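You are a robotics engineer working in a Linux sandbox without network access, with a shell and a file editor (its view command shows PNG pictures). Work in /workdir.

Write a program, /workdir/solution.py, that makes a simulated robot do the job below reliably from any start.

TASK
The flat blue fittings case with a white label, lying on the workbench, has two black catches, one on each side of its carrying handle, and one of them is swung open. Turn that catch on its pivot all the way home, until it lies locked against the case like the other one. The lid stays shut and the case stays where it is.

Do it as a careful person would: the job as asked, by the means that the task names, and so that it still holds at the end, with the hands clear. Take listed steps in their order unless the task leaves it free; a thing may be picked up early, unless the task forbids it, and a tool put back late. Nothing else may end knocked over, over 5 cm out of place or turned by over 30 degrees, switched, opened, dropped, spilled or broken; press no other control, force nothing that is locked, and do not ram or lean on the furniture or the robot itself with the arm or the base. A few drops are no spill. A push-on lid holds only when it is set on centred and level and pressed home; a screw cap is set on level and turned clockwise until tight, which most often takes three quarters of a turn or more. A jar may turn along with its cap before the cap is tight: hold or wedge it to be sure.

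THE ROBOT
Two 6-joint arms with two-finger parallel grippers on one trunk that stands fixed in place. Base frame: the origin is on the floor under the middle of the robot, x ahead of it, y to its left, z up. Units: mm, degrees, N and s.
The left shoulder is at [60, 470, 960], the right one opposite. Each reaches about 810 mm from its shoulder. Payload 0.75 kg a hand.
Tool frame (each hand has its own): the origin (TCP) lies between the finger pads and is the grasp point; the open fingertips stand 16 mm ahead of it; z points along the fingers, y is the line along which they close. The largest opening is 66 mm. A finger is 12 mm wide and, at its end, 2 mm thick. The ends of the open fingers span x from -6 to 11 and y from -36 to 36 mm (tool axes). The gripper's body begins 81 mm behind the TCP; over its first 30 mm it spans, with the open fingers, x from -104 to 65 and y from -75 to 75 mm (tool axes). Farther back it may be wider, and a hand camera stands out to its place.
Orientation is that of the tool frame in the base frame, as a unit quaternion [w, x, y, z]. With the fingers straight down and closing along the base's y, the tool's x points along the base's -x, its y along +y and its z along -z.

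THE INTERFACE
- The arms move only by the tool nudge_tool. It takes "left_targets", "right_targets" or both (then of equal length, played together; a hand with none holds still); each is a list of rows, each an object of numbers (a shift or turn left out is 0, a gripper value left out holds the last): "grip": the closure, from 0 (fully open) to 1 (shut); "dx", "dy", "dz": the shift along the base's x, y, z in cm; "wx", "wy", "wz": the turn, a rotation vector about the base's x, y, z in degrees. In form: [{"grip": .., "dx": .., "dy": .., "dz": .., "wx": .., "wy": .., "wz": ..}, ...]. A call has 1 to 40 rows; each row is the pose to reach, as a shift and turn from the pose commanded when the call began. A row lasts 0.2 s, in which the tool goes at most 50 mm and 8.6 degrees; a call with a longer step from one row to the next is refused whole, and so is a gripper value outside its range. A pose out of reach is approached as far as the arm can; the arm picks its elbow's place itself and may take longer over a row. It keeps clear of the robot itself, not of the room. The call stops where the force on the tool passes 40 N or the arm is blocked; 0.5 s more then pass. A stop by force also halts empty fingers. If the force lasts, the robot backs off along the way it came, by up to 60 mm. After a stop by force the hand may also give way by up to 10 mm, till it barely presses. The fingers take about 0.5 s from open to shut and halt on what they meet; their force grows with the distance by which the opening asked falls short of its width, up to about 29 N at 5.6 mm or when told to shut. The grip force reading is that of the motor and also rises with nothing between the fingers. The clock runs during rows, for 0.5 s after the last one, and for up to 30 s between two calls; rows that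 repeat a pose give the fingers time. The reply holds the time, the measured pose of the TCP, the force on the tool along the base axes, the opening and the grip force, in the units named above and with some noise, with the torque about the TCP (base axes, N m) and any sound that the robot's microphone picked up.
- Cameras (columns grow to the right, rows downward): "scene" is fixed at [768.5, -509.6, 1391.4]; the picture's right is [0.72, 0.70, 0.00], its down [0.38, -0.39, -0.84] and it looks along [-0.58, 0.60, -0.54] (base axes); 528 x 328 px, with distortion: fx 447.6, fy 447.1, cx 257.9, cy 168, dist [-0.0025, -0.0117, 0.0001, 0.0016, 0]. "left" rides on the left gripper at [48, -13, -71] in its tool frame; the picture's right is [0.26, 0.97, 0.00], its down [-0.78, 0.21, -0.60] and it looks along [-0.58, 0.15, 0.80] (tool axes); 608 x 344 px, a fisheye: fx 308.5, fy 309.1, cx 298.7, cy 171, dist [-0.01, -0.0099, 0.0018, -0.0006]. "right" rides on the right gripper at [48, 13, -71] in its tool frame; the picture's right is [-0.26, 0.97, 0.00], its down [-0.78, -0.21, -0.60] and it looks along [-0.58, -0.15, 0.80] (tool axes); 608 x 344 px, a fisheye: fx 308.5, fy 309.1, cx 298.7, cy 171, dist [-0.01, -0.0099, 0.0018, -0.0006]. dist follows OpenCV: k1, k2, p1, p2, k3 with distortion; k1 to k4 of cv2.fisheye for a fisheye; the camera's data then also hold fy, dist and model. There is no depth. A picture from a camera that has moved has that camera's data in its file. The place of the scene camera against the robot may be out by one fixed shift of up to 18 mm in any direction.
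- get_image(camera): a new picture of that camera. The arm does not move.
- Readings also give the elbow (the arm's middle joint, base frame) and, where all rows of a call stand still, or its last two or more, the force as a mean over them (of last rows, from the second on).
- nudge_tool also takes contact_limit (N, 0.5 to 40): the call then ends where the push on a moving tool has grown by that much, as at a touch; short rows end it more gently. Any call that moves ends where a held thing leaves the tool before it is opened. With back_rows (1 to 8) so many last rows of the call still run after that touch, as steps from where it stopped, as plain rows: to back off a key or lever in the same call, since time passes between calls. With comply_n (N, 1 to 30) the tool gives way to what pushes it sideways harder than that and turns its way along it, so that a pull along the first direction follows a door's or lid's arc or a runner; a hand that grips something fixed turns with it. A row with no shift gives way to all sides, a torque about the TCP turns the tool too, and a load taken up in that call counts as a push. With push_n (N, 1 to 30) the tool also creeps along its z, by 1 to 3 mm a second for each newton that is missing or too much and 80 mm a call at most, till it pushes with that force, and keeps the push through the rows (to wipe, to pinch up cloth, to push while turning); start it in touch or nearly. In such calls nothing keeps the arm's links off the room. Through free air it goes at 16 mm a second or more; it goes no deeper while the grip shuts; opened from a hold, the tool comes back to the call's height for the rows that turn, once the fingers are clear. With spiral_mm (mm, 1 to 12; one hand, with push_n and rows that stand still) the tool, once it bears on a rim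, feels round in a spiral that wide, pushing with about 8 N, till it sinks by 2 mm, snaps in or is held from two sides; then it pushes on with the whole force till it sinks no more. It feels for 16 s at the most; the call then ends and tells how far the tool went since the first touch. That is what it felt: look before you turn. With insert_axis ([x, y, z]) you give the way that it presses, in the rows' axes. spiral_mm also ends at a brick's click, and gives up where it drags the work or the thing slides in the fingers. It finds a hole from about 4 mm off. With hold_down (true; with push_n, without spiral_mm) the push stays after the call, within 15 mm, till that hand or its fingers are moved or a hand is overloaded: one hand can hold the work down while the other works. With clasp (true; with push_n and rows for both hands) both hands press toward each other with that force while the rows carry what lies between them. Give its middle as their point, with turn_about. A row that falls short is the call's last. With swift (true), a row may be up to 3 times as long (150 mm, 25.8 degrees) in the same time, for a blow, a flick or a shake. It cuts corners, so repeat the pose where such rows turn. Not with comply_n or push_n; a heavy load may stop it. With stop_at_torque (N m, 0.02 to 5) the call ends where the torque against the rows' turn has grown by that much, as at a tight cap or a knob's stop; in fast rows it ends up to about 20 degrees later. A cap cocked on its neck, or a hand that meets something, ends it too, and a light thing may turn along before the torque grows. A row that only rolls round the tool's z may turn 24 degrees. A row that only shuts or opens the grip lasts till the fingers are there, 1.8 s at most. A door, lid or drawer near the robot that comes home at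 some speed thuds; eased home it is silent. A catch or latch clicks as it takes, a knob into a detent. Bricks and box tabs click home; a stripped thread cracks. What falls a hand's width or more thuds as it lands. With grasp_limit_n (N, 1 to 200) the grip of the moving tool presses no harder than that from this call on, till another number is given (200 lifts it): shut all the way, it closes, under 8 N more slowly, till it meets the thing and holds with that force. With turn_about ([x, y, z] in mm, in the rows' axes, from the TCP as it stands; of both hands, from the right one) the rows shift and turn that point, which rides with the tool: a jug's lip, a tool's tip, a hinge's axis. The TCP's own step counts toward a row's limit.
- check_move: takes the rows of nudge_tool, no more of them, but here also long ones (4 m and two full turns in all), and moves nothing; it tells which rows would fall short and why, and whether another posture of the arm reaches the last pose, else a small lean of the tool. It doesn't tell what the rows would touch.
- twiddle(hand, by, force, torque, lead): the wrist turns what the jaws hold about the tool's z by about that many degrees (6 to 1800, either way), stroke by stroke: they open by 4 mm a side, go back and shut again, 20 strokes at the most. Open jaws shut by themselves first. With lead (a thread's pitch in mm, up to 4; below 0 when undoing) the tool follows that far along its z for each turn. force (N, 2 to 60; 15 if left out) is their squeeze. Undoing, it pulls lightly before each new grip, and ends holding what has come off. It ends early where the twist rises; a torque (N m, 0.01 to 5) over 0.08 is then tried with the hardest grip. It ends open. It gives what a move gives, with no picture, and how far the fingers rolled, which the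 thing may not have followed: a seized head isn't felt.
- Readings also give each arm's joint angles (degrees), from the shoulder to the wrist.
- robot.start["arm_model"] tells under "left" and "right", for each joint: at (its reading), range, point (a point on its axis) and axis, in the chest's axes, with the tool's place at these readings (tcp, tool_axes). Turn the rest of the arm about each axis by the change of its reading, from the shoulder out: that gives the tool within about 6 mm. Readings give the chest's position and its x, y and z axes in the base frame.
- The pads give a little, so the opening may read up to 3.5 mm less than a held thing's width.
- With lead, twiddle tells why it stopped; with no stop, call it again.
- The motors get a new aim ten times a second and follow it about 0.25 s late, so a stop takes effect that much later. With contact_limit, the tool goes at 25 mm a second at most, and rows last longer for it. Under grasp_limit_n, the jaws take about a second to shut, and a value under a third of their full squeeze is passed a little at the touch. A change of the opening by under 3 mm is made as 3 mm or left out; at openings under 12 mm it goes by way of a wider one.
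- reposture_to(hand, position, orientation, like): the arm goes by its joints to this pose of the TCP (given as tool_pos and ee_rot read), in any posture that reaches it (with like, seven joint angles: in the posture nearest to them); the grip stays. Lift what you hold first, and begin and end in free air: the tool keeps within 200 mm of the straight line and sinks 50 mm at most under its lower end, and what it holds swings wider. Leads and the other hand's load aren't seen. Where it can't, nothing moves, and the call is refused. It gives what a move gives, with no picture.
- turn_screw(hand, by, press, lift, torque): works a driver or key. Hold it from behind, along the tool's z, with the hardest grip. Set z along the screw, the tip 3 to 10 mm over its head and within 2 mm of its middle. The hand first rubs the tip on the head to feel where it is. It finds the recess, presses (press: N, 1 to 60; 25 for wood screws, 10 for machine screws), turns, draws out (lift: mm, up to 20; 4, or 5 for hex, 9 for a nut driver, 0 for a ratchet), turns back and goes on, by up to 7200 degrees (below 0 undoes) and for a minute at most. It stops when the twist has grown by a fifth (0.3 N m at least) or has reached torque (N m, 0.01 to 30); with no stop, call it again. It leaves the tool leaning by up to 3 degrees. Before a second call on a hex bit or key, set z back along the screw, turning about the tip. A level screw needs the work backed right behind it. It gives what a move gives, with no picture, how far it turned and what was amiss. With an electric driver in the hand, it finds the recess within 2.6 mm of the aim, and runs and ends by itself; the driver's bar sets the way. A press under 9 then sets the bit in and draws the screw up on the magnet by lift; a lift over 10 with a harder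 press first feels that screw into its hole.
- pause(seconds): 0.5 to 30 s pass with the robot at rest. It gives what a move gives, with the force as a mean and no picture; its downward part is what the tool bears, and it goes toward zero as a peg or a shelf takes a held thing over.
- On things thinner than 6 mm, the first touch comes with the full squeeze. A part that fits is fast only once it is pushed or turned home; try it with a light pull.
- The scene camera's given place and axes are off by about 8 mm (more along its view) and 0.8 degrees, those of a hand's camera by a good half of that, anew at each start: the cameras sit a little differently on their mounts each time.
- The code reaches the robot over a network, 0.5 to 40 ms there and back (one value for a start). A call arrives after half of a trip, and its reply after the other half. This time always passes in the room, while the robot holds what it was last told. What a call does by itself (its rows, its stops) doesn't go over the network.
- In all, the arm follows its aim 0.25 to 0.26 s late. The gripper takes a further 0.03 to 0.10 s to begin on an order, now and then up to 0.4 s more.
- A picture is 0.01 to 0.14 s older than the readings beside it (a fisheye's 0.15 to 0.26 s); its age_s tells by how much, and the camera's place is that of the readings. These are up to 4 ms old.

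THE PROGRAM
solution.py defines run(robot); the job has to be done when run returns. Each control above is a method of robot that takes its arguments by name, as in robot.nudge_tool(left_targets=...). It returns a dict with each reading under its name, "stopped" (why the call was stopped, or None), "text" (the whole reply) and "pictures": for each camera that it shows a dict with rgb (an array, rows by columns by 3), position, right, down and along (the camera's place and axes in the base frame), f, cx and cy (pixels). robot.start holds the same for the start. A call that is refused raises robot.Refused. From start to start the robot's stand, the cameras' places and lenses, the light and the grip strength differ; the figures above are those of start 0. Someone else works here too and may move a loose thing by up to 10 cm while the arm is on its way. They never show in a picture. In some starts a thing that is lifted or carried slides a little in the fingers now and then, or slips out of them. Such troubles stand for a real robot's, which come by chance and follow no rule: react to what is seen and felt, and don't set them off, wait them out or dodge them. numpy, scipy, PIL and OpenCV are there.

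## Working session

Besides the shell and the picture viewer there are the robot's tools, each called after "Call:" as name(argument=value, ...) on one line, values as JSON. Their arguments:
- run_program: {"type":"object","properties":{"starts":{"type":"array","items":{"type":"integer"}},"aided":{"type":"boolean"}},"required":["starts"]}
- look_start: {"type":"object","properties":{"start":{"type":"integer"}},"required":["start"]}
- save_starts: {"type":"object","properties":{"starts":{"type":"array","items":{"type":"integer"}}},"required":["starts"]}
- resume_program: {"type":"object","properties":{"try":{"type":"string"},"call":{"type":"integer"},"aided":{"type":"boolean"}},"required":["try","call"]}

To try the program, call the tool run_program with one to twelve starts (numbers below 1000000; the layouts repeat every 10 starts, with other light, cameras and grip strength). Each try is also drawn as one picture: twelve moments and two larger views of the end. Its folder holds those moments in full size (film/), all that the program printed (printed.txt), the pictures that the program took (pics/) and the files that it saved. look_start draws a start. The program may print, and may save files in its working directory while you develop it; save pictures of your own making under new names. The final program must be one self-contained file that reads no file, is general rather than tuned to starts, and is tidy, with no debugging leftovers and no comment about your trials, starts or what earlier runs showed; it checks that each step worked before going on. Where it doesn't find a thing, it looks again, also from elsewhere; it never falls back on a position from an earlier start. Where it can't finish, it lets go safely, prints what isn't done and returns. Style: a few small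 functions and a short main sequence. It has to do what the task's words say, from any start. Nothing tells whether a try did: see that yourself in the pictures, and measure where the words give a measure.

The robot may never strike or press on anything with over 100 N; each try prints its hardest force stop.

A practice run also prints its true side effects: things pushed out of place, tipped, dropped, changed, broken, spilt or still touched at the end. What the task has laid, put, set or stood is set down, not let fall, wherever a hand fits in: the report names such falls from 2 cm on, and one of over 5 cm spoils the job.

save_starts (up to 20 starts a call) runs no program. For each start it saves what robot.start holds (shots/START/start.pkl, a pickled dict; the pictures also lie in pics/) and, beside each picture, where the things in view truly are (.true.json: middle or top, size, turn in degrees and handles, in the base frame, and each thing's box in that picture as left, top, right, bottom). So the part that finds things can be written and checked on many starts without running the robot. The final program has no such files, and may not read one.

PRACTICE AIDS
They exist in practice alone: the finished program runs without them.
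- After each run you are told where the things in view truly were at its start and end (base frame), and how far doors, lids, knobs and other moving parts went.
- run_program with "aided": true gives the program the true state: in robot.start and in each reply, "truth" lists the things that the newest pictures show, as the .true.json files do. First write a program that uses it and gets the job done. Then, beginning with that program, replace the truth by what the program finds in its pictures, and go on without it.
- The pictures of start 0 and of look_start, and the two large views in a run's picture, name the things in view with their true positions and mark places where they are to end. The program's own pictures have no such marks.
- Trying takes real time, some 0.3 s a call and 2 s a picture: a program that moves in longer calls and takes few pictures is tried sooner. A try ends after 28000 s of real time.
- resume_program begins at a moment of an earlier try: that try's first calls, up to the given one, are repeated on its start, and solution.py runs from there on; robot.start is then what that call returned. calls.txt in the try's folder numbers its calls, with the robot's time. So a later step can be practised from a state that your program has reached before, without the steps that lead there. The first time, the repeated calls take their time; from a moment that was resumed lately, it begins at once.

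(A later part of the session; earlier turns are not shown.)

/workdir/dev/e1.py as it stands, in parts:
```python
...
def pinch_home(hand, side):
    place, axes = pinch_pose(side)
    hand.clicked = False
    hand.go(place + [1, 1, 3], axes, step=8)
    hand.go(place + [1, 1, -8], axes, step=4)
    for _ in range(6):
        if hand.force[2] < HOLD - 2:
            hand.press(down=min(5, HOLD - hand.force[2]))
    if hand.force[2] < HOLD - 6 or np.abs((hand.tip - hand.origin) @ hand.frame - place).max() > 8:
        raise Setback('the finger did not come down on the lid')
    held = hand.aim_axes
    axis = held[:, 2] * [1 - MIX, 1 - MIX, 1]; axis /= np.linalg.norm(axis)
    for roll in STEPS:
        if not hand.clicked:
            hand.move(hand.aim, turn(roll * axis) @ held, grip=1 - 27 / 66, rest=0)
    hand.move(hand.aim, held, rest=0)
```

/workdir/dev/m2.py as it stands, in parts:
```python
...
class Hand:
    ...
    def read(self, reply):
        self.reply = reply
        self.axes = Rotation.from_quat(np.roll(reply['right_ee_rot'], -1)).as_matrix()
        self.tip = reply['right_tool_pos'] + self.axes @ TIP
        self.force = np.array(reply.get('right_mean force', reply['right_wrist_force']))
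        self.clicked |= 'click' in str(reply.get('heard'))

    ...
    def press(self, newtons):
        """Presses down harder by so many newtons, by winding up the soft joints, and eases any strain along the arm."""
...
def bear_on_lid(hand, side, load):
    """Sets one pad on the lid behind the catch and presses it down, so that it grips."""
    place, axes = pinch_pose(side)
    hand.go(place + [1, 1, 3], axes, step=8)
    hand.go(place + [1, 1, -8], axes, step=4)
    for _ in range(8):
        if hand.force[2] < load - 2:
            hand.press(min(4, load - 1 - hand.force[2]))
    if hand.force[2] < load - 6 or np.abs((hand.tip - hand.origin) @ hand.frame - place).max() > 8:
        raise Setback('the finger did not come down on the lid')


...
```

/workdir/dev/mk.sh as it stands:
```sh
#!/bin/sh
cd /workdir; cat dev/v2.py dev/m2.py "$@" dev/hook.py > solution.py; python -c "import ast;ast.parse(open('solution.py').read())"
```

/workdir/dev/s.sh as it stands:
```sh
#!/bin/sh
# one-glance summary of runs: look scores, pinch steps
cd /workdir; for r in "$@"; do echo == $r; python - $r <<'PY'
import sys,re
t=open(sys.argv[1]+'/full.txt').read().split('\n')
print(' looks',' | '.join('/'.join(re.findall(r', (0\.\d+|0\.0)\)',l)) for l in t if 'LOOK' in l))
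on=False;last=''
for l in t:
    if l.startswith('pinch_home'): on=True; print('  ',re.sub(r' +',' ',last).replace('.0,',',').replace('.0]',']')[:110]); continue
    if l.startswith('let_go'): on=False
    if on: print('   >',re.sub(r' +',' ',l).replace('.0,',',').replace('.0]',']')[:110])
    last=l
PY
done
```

Call:
run_program(starts=[9,10,14], aided=true)

```text
start 9: the program ran to its end; ended at 76 s after 66 calls; force stops 0; side effects: none; picture: runs/024_start9/film.png
truly, at the start (base frame, mm): copper fittings case left catch middle [521.0, -100.0, 890.0], turned to 70.0 degrees (shut 0.0, open 70.0); copper fittings case right catch middle [538.0, -300.0, 913.0], turned to 0.0 degrees (shut 0.0, open 70.0); copper fittings case lid middle [658.0, -200.0, 923.0], turned to -0.0 degrees (shut 0.0, open 110.0); aluminium foot block middle [600.0, 130.0, 870.0], turned -87.0 degrees; fittings case middle [638.0, -200.0, 887.0], turned -90.0 degrees; second clamp jaw middle [641.0, -437.0, 871.0], turned to -0.0 degrees (shut 0.0, open 36.0); aluminium foot block middle [600.0, 250.0, 870.0], turned -89.0 degrees; spring clamp middle [649.0, -466.0, 870.0], turned 2.0 degrees
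truly, at the end (base frame, mm): copper fittings case left catch middle [542.0, -97.0, 913.0], turned to 0.0 degrees (shut 0.0, open 70.0); copper fittings case right catch middle [539.0, -297.0, 913.0], turned to 0.0 degrees (shut 0.0, open 70.0); copper fittings case lid middle [661.0, -198.0, 923.0], turned to -0.0 degrees (shut 0.0, open 110.0); fittings case middle [640.0, -198.0, 887.0], turned -91.0 degrees; aluminium foot block middle [600.0, 130.0, 870.0], turned -87.0 degrees; second clamp jaw middle [641.0, -437.0, 871.0], turned to -0.0 degrees (shut 0.0, open 36.0); spring clamp middle [823.0, -70.0, 870.0], turned -85.0 degrees; spring clamp middle [649.0, -466.0, 870.0], turned 2.0 degrees; first clamp jaw middle [852.0, -60.0, 871.0], turned to -0.0 degrees (shut 0.0, open 36.0); aluminium foot block middle [600.0, 250.0, 870.0], turned -89.0 degrees; third clamp jaw middle [653.0, -529.0, 871.0], turned to -0.0 degrees (shut 0.0, open 36.0)
truly, parts that move: copper fittings case left catch turns from 0 (shut) to 70 (open) degrees: 70 at the start, -0 to 70 on the way, 0 at the end; copper fittings case right catch turns from 0 (shut) to 70 (open) degrees: 0 at the start, 0 to 0 on the way, 0 at the end; copper fittings case lid turns from 0 (shut) to 110 (open) degrees: -0 at the start, -0 to -0 on the way, -0 at the end; second clamp jaw turns from 0 (shut) to 36 (open) degrees: -0 at the start, -0 to -0 on the way, -0 at the end; first clamp jaw turns from 0 (shut) to 36 (open) degrees: -0 at the start, -0 to -0 on the way, -0 at the end; second top drawer slides from 0 (shut) to 315 (open) mm: 0 at the start, 0 to 0 on the way, 0 at the end; third clamp jaw turns from 0 (shut) to 36 (open) degrees: -0 at the start, -0 to -0 on the way, -0 at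 the end; vacuum pump switch turns from 0 (shut) to 44 (open) degrees: -0 at the start, -0 to -0 on the way, -0 at the end
The catch is locked.

start 10: the program ran to its end; ended at 129 s after 107 calls; force stops 1, the hardest at 40 N; side effects: none; picture: runs/024_start10/film.png
truly, at the start (base frame, mm): copper fittings case left catch middle [521.0, -100.0, 890.0], turned to 70.0 degrees (shut 0.0, open 70.0); copper fittings case right catch middle [538.0, -300.0, 913.0], turned to 0.0 degrees (shut 0.0, open 70.0); copper fittings case lid middle [658.0, -200.0, 923.0], turned to -0.0 degrees (shut 0.0, open 110.0); aluminium foot block middle [600.0, 130.0, 870.0], turned -87.0 degrees; fittings case middle [638.0, -200.0, 887.0], turned -90.0 degrees; aluminium foot block middle [600.0, 250.0, 870.0], turned -89.0 degrees
truly, at the end (base frame, mm): copper fittings case left catch middle [552.0, -97.0, 913.0], turned to 0.0 degrees (shut 0.0, open 70.0); copper fittings case right catch middle [543.0, -296.0, 913.0], turned to 0.0 degrees (shut 0.0, open 70.0); copper fittings case lid middle [668.0, -202.0, 923.0], turned to -0.0 degrees (shut 0.0, open 110.0); fittings case middle [647.0, -201.0, 887.0], turned -93.0 degrees; aluminium foot block middle [600.0, 130.0, 870.0], turned -87.0 degrees; spring clamp middle [823.0, -70.0, 870.0], turned -85.0 degrees; first clamp jaw middle [852.0, -60.0, 871.0], turned to -0.0 degrees (shut 0.0, open 36.0); pillar drill switch middle [790.0, 170.0, 1174.0], turned to -0.0 degrees (shut 0.0, open 44.0); aluminium foot block middle [600.0, 250.0, 870.0], turned -89.0 degrees
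truly, parts that move: copper fittings case left catch turns from 0 (shut) to 70 (open) degrees: 70 at the start, -0 to 70 on the way, 0 at the end; copper fittings case right catch turns from 0 (shut) to 70 (open) degrees: 0 at the start, 0 to 0 on the way, 0 at the end; copper fittings case lid turns from 0 (shut) to 110 (open) degrees: -0 at the start, -0 to -0 on the way, -0 at the end; second clamp jaw turns from 0 (shut) to 36 (open) degrees: -0 at the start, -0 to -0 on the way, -0 at the end; first clamp jaw turns from 0 (shut) to 36 (open) degrees: -0 at the start, -0 to -0 on the way, -0 at the end; second top drawer slides from 0 (shut) to 315 (open) mm: 0 at the start, 0 to 0 on the way, 0 at the end; third clamp jaw turns from 0 (shut) to 36 (open) degrees: -0 at the start, -0 to -0 on the way, -0 at the end; vacuum pump switch turns from 0 (shut) to 44 (open) degrees: -0 at the start, -0 to -0 on the way, -0 at the end
 57.3 [-2.2 87.  71.5] rtz [6 1 2] w 44.7 0.0 tq 0.02 roll 4.6 | 0.0 ([642.0, -198.0], -91.0) stopped in row 1 (right hand): the f
Setback: the arm was stopped
The catch is locked.

start 14: the program ran to its end; ended at 128 s after 106 calls; force stops 1, the hardest at 41 N; side effects: none; picture: runs/024_start14/film.png
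truly, at the start (base frame, mm): copper fittings case left catch middle [571.0, -50.0, 890.0], turned to 70.0 degrees (shut 0.0, open 70.0); copper fittings case right catch middle [588.0, -250.0, 913.0], turned to 0.0 degrees (shut 0.0, open 70.0); copper fittings case lid middle [708.0, -150.0, 923.0], turned to -0.0 degrees (shut 0.0, open 110.0); fittings case middle [688.0, -150.0, 887.0], turned -90.0 degrees; aluminium foot block middle [650.0, 180.0, 870.0], turned -87.0 degrees
truly, at the end (base frame, mm): copper fittings case left catch middle [598.0, -49.0, 913.0], turned to 0.0 degrees (shut 0.0, open 70.0); copper fittings case right catch middle [593.0, -249.0, 913.0], turned to 0.0 degrees (shut 0.0, open 70.0); copper fittings case lid middle [716.0, -152.0, 923.0], turned to -0.0 degrees (shut 0.0, open 110.0); fittings case middle [695.0, -152.0, 887.0], turned -91.0 degrees; aluminium foot block middle [650.0, 180.0, 870.0], turned -87.0 degrees; second clamp jaw middle [691.0, -387.0, 871.0], turned to -0.0 degrees (shut 0.0, open 36.0); spring clamp middle [873.0, -20.0, 870.0], turned -85.0 degrees; spring clamp middle [699.0, -416.0, 870.0], turned 2.0 degrees; first clamp jaw middle [902.0, -10.0, 871.0], turned to -0.0 degrees (shut 0.0, open 36.0); third clamp jaw middle [703.0, -479.0, 871.0], turned to -0.0 degrees (shut 0.0, open 36.0); pillar drill switch middle [840.0, 220.0, 1174.0], turned to -0.0 degrees (shut 0.0, open 44.0); aluminium foot block middle [650.0, 300.0, 870.0], turned -89.0 degrees
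truly, parts that move: copper fittings case left catch turns from 0 (shut) to 70 (open) degrees: 70 at the start, -0 to 70 on the way, 0 at the end; copper fittings case right catch turns from 0 (shut) to 70 (open) degrees: 0 at the start, 0 to 0 on the way, 0 at the end; copper fittings case lid turns from 0 (shut) to 110 (open) degrees: -0 at the start, -0 to -0 on the way, -0 at the end; second clamp jaw turns from 0 (shut) to 36 (open) degrees: -0 at the start, -0 to -0 on the way, -0 at the end; first clamp jaw turns from 0 (shut) to 36 (open) degrees: -0 at the start, -0 to -0 on the way, -0 at the end; second top drawer slides from 0 (shut) to 315 (open) mm: 0 at the start, 0 to 0 on the way, 0 at the end; third clamp jaw turns from 0 (shut) to 36 (open) degrees: -0 at the start, -0 to -0 on the way, -0 at the end; vacuum pump switch turns from 0 (shut) to 44 (open) degrees: -0 at the start, -0 to -0 on the way, -0 at the end
 59.0 [-4.  85.5 73. ] rtz [ 2  0 -1] w 34.3 2.1 tq -0.05 roll 2.7 | -0.0 ([689.0, -148.0], -90.0) stopped in row 1 (right hand): 
Setback: the arm was stopped
The catch is locked.
```

```bash
cd /workdir; dev/s.sh runs/024*
```

```text
== runs/024_start10
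 looks 0.83 | 0.79/0.69/0.58 | 0.89/0.79/0.71 | 0.9 | 0.73/0.79/0.63/0.52 | 0.76/0.64 | 0.81/0.71/0.58/0.54 | 0.62/0.78 | 0.93 | 0.73/0.73/0.78 | 0.87/0.74/0.62/0.59 | 0.55/0.86 | 0.87/0.69/0.59/0.57 | 0.54/0.83 | 0.85/0.71/0.6/0.55 | 0.54/0.85
    29.9 [-2.6 89.2 71.9] rtz [-2 0 19] w 48.3 1.3 tq -0.21 roll 0.9 | 5.5 ([639, -199], -90.0) 
   >  30.8 [-0.9 87.8 73.1] rtz [ 2 -3 22] w 31.7 15.9 tq -0.55 roll 0.9 | -0.0 ([638, -199], -90.0) click
   >  31.5 [-0.7 88.3 73.8] rtz [10 -3 24] w 31.7 16.2 tq -0.70 roll 1.2 | -0.0 ([639, -198], -91.0) 
   >  32.3 [-0.9 88.4 74.1] rtz [10 -2 24] w 31.7 15.5 tq -0.67 roll 1.4 | -0.0 ([639, -198], -91.0) 
   >  33.0 [-1.1 88.7 74.3] rtz [ 5 -3 23] w 31.5 15.1 tq -0.73 roll 1.6 | -0.0 ([639, -198], -91.0) 
   >  33.8 [-1.2 88.8 74.5] rtz [10 -3 24] w 31.5 15.0 tq -0.71 roll 1.6 | -0.0 ([639, -198], -91.0) 
   >  34.5 [-1. 89.7 74.5] rtz [10 -3 24] w 31.5 15.0 tq -0.78 roll 1.7 | -0.0 ([639, -198], -91.0) 
   >  35.3 [-1.2 89.6 74.8] rtz [ 1 -2 20] w 31.3 14.1 tq -0.73 roll 1.9 | -0.0 ([639, -198], -91.0) 
   >  36.0 [-1.5 90.1 75.5] rtz [-3 -2 20] w 30.9 13.3 tq -0.61 roll 0.7 | -0.0 ([639, -198], -91.0) 
   >  37.2 [-8.6 92.6 72. ] rtz [-23 4 16] w 47.7 0.2 tq -0.17 roll 16.5 | 0.0 ([642, -199], -91.0) 
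    56.0 [-3. 87.9 70.9] rtz [-4 1 25] w 49.4 5.2 tq -0.59 roll 2.8 | 0.0 ([643, -198], -91.0) 
   >  56.7 [-1.3 85.7 72.2] rtz [12 -4 36] w 34.9 24.7 tq -0.97 roll 2.7 | -0.0 ([640, -197], -91.0) 
   >  57.3 [-2.2 87. 71.5] rtz [6 1 2] w 44.7 0.0 tq 0.02 roll 4.6 | 0.0 ([642, -198], -91.0) stopped in row 1 (rig
    82.3 [-0.1 89. 71.5] rtz [-2 -1 19] w 48.5 1.9 tq -0.23 roll 1.5 | 0.0 ([641, -197], -91.0) 
   >  83.2 [ 1.2 89.1 73.6] rtz [-8 -1 18] w 31.3 13.1 tq -0.66 roll 1.2 | -0.0 ([642, -197], -92.0) 
   >  84.0 [ 1.2 89.2 73.8] rtz [-6 -1 18] w 31.3 13.5 tq -0.65 roll 1.4 | -0.0 ([642, -197], -92.0) 
   >  84.7 [ 1.2 89.4 73.7] rtz [ 6 -1 24] w 31.5 14.6 tq -0.66 roll 1.5 | -0.0 ([642, -197], -92.0) 
   >  85.5 [ 1.2 89.6 73.9] rtz [11 -2 25] w 31.7 15.1 tq -0.71 roll 1.7 | -0.0 ([642, -197], -92.0) 
   >  86.2 [ 1.1 89.7 74.1] rtz [11 -1 26] w 31.7 15.2 tq -0.84 roll 2.1 | -0.0 ([642, -197], -92.0) 
   >  87.0 [ 0.6 89.7 74.9] rtz [-4 -1 20] w 31.7 14.7 tq -0.72 roll 2.0 | -0.0 ([642, -197], -92.0) 
   >  87.7 [ 0.5 89.9 75.3] rtz [-2 -1 21] w 31.7 15.3 tq -0.77 roll 1.8 | -0.0 ([642, -197], -92.0) 
   >  88.5 [ 0.5 90. 75.3] rtz [-5 -1 19] w 31.5 15.4 tq -0.79 roll 2.0 | -0.0 ([642, -197], -92.0) 
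   >  89.6 [-4.1 92.7 72.1] rtz [-5 2 18] w 47.7 0.2 tq -0.18 roll 16.2 | 0.0 ([647, -198], -93.0) 
    108.6 [-0.7 88.9 71.4] rtz [ 3 1 22] w 48.9 4.6 tq -0.47 roll 2.4 | 0.0 ([645, -199], -93.0) 
   >  109.3 [-1.4 88. 72.6] rtz [ 1 -1 29] w 33.6 22.0 tq -0.97 roll 2.6 | -0.0 ([645, -199], -93.0) 
   >  110.2 [-1.6 88.1 72.8] rtz [ 0 -2 28] w 33.6 22.1 tq -1.01 roll 2.9 | -0.0 ([645, -199], -93.0) 
   >  111.5 [-1.7 88.7 73.5] rtz [ 3 -2 29] w 31.9 16.2 tq -0.83 roll 2.0 | -0.0 ([645, -199], -93.0) 
   >  112.3 [-1.5 88.8 73.7] rtz [-9 -1 27] w 32.3 18.6 tq -0.90 roll 2.6 | -0.0 ([645, -199], -93.0) 
   >  113.0 [-1.8 89.1 73.9] rtz [-1 -1 28] w 32.5 18.1 tq -0.96 roll 2.7 | -0.0 ([645, -199], -93.0) 
   >  113.8 [-1.9 89.2 74.2] rtz [-9 0 24] w 32.8 19.2 tq -1.05 roll 3.2 | -0.0 ([645, -199], -93.0) 
   >  114.5 [-2. 89.2 74.4] rtz [-3 -2 28] w 33.0 19.4 tq -1.06 roll 3.4 | -0.0 ([645, -199], -93.0) 
   >  115.4 [-2.1 89.4 74.6] rtz [-5 -1 27] w 32.8 19.2 tq -1.23 roll 3.7 | -0.0 ([645, -199], -93.0) 
   >  116.6 [-7.4 91.5 71.4] rtz [-10 3 27] w 47.9 0.5 tq -0.27 roll 16.8 | 0.0 ([649, -200], -93.0) 
== runs/024_start14
 looks 0.92 | 0.82/0.7/0.59 | 0.85/0.7/0.66 | 0.87 | 0.72/0.79/0.56/0.51 | 0.76/0.63 | 0.81/0.69/0.58/0.53 | 0.62/0.82 | 0.94 | 0.68/0.65/0.78 | 0.76/0.65/0.58/0.48 | 0.5/0.8 | 0.85/0.69/0.59/0.52 | 0.57/0.74 | 0.82/0.64/0.56/0.5 | 0.53/0.78
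    30.9 [-2.1 91. 70.4] rtz [24 -1 22] w 48.8 2.5 tq -0.24 roll 1.5 | 5.4 ([690, -148], -91.0) 
   >  32.1 [-1.6 89. 72.4] rtz [23 -3 25] w 31.2 12.2 tq -0.53 roll 0.8 | -0.0 ([688, -148], -90.0) click
   >  32.9 [-1.8 89.1 72.6] rtz [11 -1 22] w 31.6 13.0 tq -0.67 roll 1.2 | -0.0 ([688, -148], -90.0) 
   >  33.6 [-2. 89.3 72.8] rtz [12 -2 23] w 31.6 13.9 tq -0.72 roll 1.5 | -0.0 ([688, -148], -90.0) 
   >  34.3 [-2.4 89.6 72.9] rtz [13 -2 24] w 31.6 13.5 tq -0.68 roll 1.5 | -0.0 ([688, -148], -90.0) 
   >  35.0 [-2.5 89.8 73.1] rtz [ 0 -2 20] w 31.6 13.4 tq -0.77 roll 1.7 | -0.0 ([688, -148], -90.0) 
   >  35.7 [-2.5 89.9 73.3] rtz [ 1 -2 19] w 31.6 14.4 tq -0.86 roll 1.9 | -0.0 ([688, -148], -90.0) 
   >  36.4 [-2.8 90.1 73.5] rtz [-3 -2 18] w 31.6 13.7 tq -0.83 roll 2.0 | -0.0 ([688, -148], -90.0) 
   >  37.1 [-3.3 90.6 74.2] rtz [ 6 -1 24] w 32.0 15.5 tq -0.59 roll 1.2 | -0.0 ([688, -148], -90.0) 
   >  38.3 [-9.2 91.8 70.9] rtz [-15 3 17] w 47.6 0.1 tq -0.14 roll 16.1 | 0.0 ([692, -148], -91.0) 
    57.8 [-5. 88. 70.4] rtz [10 0 30] w 49.5 6.3 tq -0.60 roll 3.0 | 0.0 ([691, -148], -91.0) 
   >  59.0 [-4. 85.5 73. ] rtz [ 2 0 -1] w 34.3 2.1 tq -0.05 roll 2.7 | -0.0 ([689, -148], -90.0) stopped in row 1 
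    83.1 [-0.5 90.1 70.4] rtz [ 1 0 17] w 48.8 2.6 tq -0.23 roll 1.3 | 0.0 ([689, -147], -90.0) 
   >  84.4 [-0.8 89.9 72.4] rtz [-12 0 17] w 30.8 12.3 tq -0.51 roll 0.5 | -0.0 ([690, -147], -91.0) 
   >  85.1 [-0.7 90. 72.4] rtz [-5 -1 19] w 30.8 12.7 tq -0.63 roll 1.4 | -0.0 ([690, -147], -91.0) 
   >  85.8 [-0.8 90.4 72.7] rtz [-6 -1 20] w 31.2 13.8 tq -0.69 roll 1.4 | -0.0 ([690, -147], -91.0) 
   >  86.6 [-1. 90.7 72.9] rtz [-9 -2 19] w 31.6 14.8 tq -0.73 roll 1.8 | -0.0 ([690, -147], -91.0) 
   >  87.4 [-0.4 91.3 73.1] rtz [ 4 -1 24] w 31.6 15.0 tq -0.73 roll 1.8 | -0.0 ([690, -147], -91.0) 
   >  88.1 [-0.6 91.6 73.3] rtz [-2 -1 20] w 31.6 15.5 tq -0.81 roll 1.8 | -0.0 ([690, -147], -91.0) 
   >  88.8 [-1. 91.7 73.6] rtz [-2 0 22] w 31.6 15.7 tq -0.89 roll 2.2 | -0.0 ([690, -147], -91.0) 
   >  89.5 [-1. 91.9 73.9] rtz [-9 0 19] w 32.0 15.9 tq -0.95 roll 2.4 | -0.0 ([690, -147], -91.0) 
   >  90.7 [-4.7 93. 70.6] rtz [-20 3 16] w 47.6 0.1 tq -0.11 roll 16.1 | 0.0 ([695, -149], -92.0) 
    108.5 [-4. 89.5 69.6] rtz [15 0 21] w 49.1 4.7 tq -0.43 roll 2.1 | 0.0 ([694, -150], -92.0) 
   >  109.8 [-4.2 87.4 71.5] rtz [-6 -1 20] w 32.8 19.8 tq -0.83 roll 1.5 | -0.0 ([692, -149], -91.0) 
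   >  110.5 [-4.2 87.5 71.6] rtz [-3 -1 21] w 32.8 19.0 tq -0.91 roll 2.3 | -0.0 ([692, -149], -91.0) 
   >  111.2 [-4.5 87.6 71.7] rtz [-7 -1 21] w 32.4 18.5 tq -0.98 roll 2.4 | -0.0 ([692, -149], -91.0) 
   >  112.1 [-5. 88. 71.9] rtz [14 -2 28] w 32.4 17.9 tq -0.92 roll 2.4 | -0.0 ([692, -149], -91.0) 
   >  112.8 [-5.2 88.2 72.2] rtz [ 3 -1 24] w 32.4 17.8 tq -0.96 roll 2.6 | -0.0 ([692, -149], -91.0) 
   >  113.5 [-5.5 88.6 72.4] rtz [ 2 0 23] w 32.4 17.8 tq -0.99 roll 2.9 | -0.0 ([692, -149], -91.0) 
   >  114.3 [-5.9 88.7 72.7] rtz [ 0 0 24] w 32.4 17.6 tq -1.04 roll 2.8 | -0.0 ([692, -149], -91.0) 
   >  115.0 [-6.1 88.7 72.9] rtz [-6 -1 22] w 32.4 17.0 tq -1.05 roll 3.3 | -0.0 ([692, -149], -91.0) 
   >  116.1 [-10.9 89.5 69.8] rtz [-25 4 18] w 48.4 0.0 tq -0.18 roll 16.3 | 0.0 ([696, -151], -92.0) 
== runs/024_start9
 looks 0.93 | 0.86/0.75/0.65 | 0.88/0.78/0.72 | 0.91 | 0.73/0.79/0.59/0.54 | 0.79/0.7 | 0.8/0.68/0.6/0.56 | 0.65/0.83 | 0.82/0.71/0.6/0.53 | 0.6/0.84
    31.1 [-1.8 90. 71.2] rtz [ 2 0 20] w 48.8 1.4 tq -0.18 roll 1.0 | 5.4 ([640, -198], -91.0) 
   >  32.4 [-0.6 88. 72.5] rtz [-4 -1 20] w 32.8 16.0 tq -0.57 roll 0.8 | -0.0 ([639, -198], -91.0) click
   >  33.1 [-0.9 88.1 72.6] rtz [ 1 -2 22] w 32.8 15.5 tq -0.74 roll 1.6 | -0.0 ([639, -198], -91.0) 
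   >  33.8 [-0.7 88.5 72.8] rtz [-1 -2 20] w 33.0 15.8 tq -0.78 roll 1.8 | -0.0 ([639, -198], -91.0) 
   >  34.5 [-1. 88.6 73.1] rtz [ 1 -2 22] w 32.8 15.8 tq -0.79 roll 1.9 | -0.0 ([639, -198], -91.0) 
   >  35.3 [-0.8 89.1 73.1] rtz [ 0 -3 22] w 33.0 16.2 tq -0.88 roll 1.9 | -0.0 ([639, -198], -91.0) 
   >  36.0 [-1. 89.4 73.3] rtz [ 0 -2 21] w 33.0 15.9 tq -0.87 roll 2.2 | -0.0 ([639, -198], -91.0) 
   >  36.8 [-1.4 89.4 73.7] rtz [-1 -2 22] w 33.0 16.3 tq -0.94 roll 2.4 | -0.0 ([639, -198], -91.0) 
   >  37.6 [-0.9 90. 74. ] rtz [-2 -1 21] w 33.0 15.2 tq -0.92 roll 2.1 | -0.0 ([639, -198], -91.0) 
   >  38.7 [-7.5 91.7 71.5] rtz [-16 3 18] w 47.8 0.0 tq -0.20 roll 16.1 | 0.0 ([642, -198], -91.0) 
    57.1 [-2.2 90.4 70.4] rtz [ 8 0 30] w 49.2 3.7 tq -0.42 roll 2.3 | 0.0 ([643, -197], -92.0) 
   >  57.8 [ 0.3 87.6 71.5] rtz [ 1 -2 27] w 35.5 21.6 tq -0.83 roll 2.2 | -0.0 ([641, -196], -91.0) 
   >  58.5 [ 0.1 87.6 71.6] rtz [ 6 -3 30] w 35.2 21.5 tq -1.13 roll 3.4 | -0.0 ([641, -196], -91.0) 
   >  59.3 [-0.1 88. 71.7] rtz [ 5 -2 30] w 35.2 22.0 tq -1.18 roll 3.3 | -0.0 ([641, -196], -91.0) 
   >  60.0 [-0. 88.3 71.8] rtz [17 -5 35] w 35.5 22.3 tq -1.21 roll 3.7 | -0.0 ([641, -196], -91.0) 
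   >  60.7 [-0.2 88.4 72.1] rtz [17 -5 37] w 35.8 23.4 tq -1.28 roll 3.8 | -0.0 ([641, -196], -91.0) 
   >  61.5 [-0.5 88.6 72.4] rtz [11 -3 33] w 35.8 22.5 tq -1.31 roll 4.2 | -0.0 ([641, -196], -91.0) 
   >  62.2 [-0.9 88.8 72.7] rtz [15 -3 37] w 35.5 22.4 tq -1.34 roll 4.1 | -0.0 ([641, -196], -91.0) 
   >  62.9 [-1. 89.1 72.9] rtz [ 5 -4 33] w 35.8 22.4 tq -1.43 roll 4.4 | -0.0 ([641, -196], -91.0) 
   >  64.1 [-6.7 89.9 70.7] rtz [-10 2 29] w 47.8 0.6 tq -0.26 roll 16.6 | 0.0 ([643, -197], -92.0) 
```

```bash
cd /workdir; sed -i 's/^LOADS = 19, 23 /LOADS = 21, 23 /' dev/v2.py; python - <<'EOF'
m=open('dev/m2.py').read()
m=m.replace("    for _ in range(6):\n        if hand.force[2] < load - 2:\n            hand.press(min(4, load - hand.force[2]))","    for _ in range(8):\n        if hand.force[2] < load - 2:\n            hand.press(min(4, load - 1 - hand.force[2]))")
open('dev/m2.py','w').write(m)
EOF
grep -n "LOADS\|hand.press" dev/v2.py dev/m2.py; dev/mk.sh
```

```text
dev/v2.py:30:LOADS = 21, 23  # N on the lid, press by press; with the joints' friction, more sets off the stop on force
dev/m2.py:191:            hand.press(min(4, load - 1 - hand.force[2]))
dev/m2.py:220:    for load in LOADS:
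```

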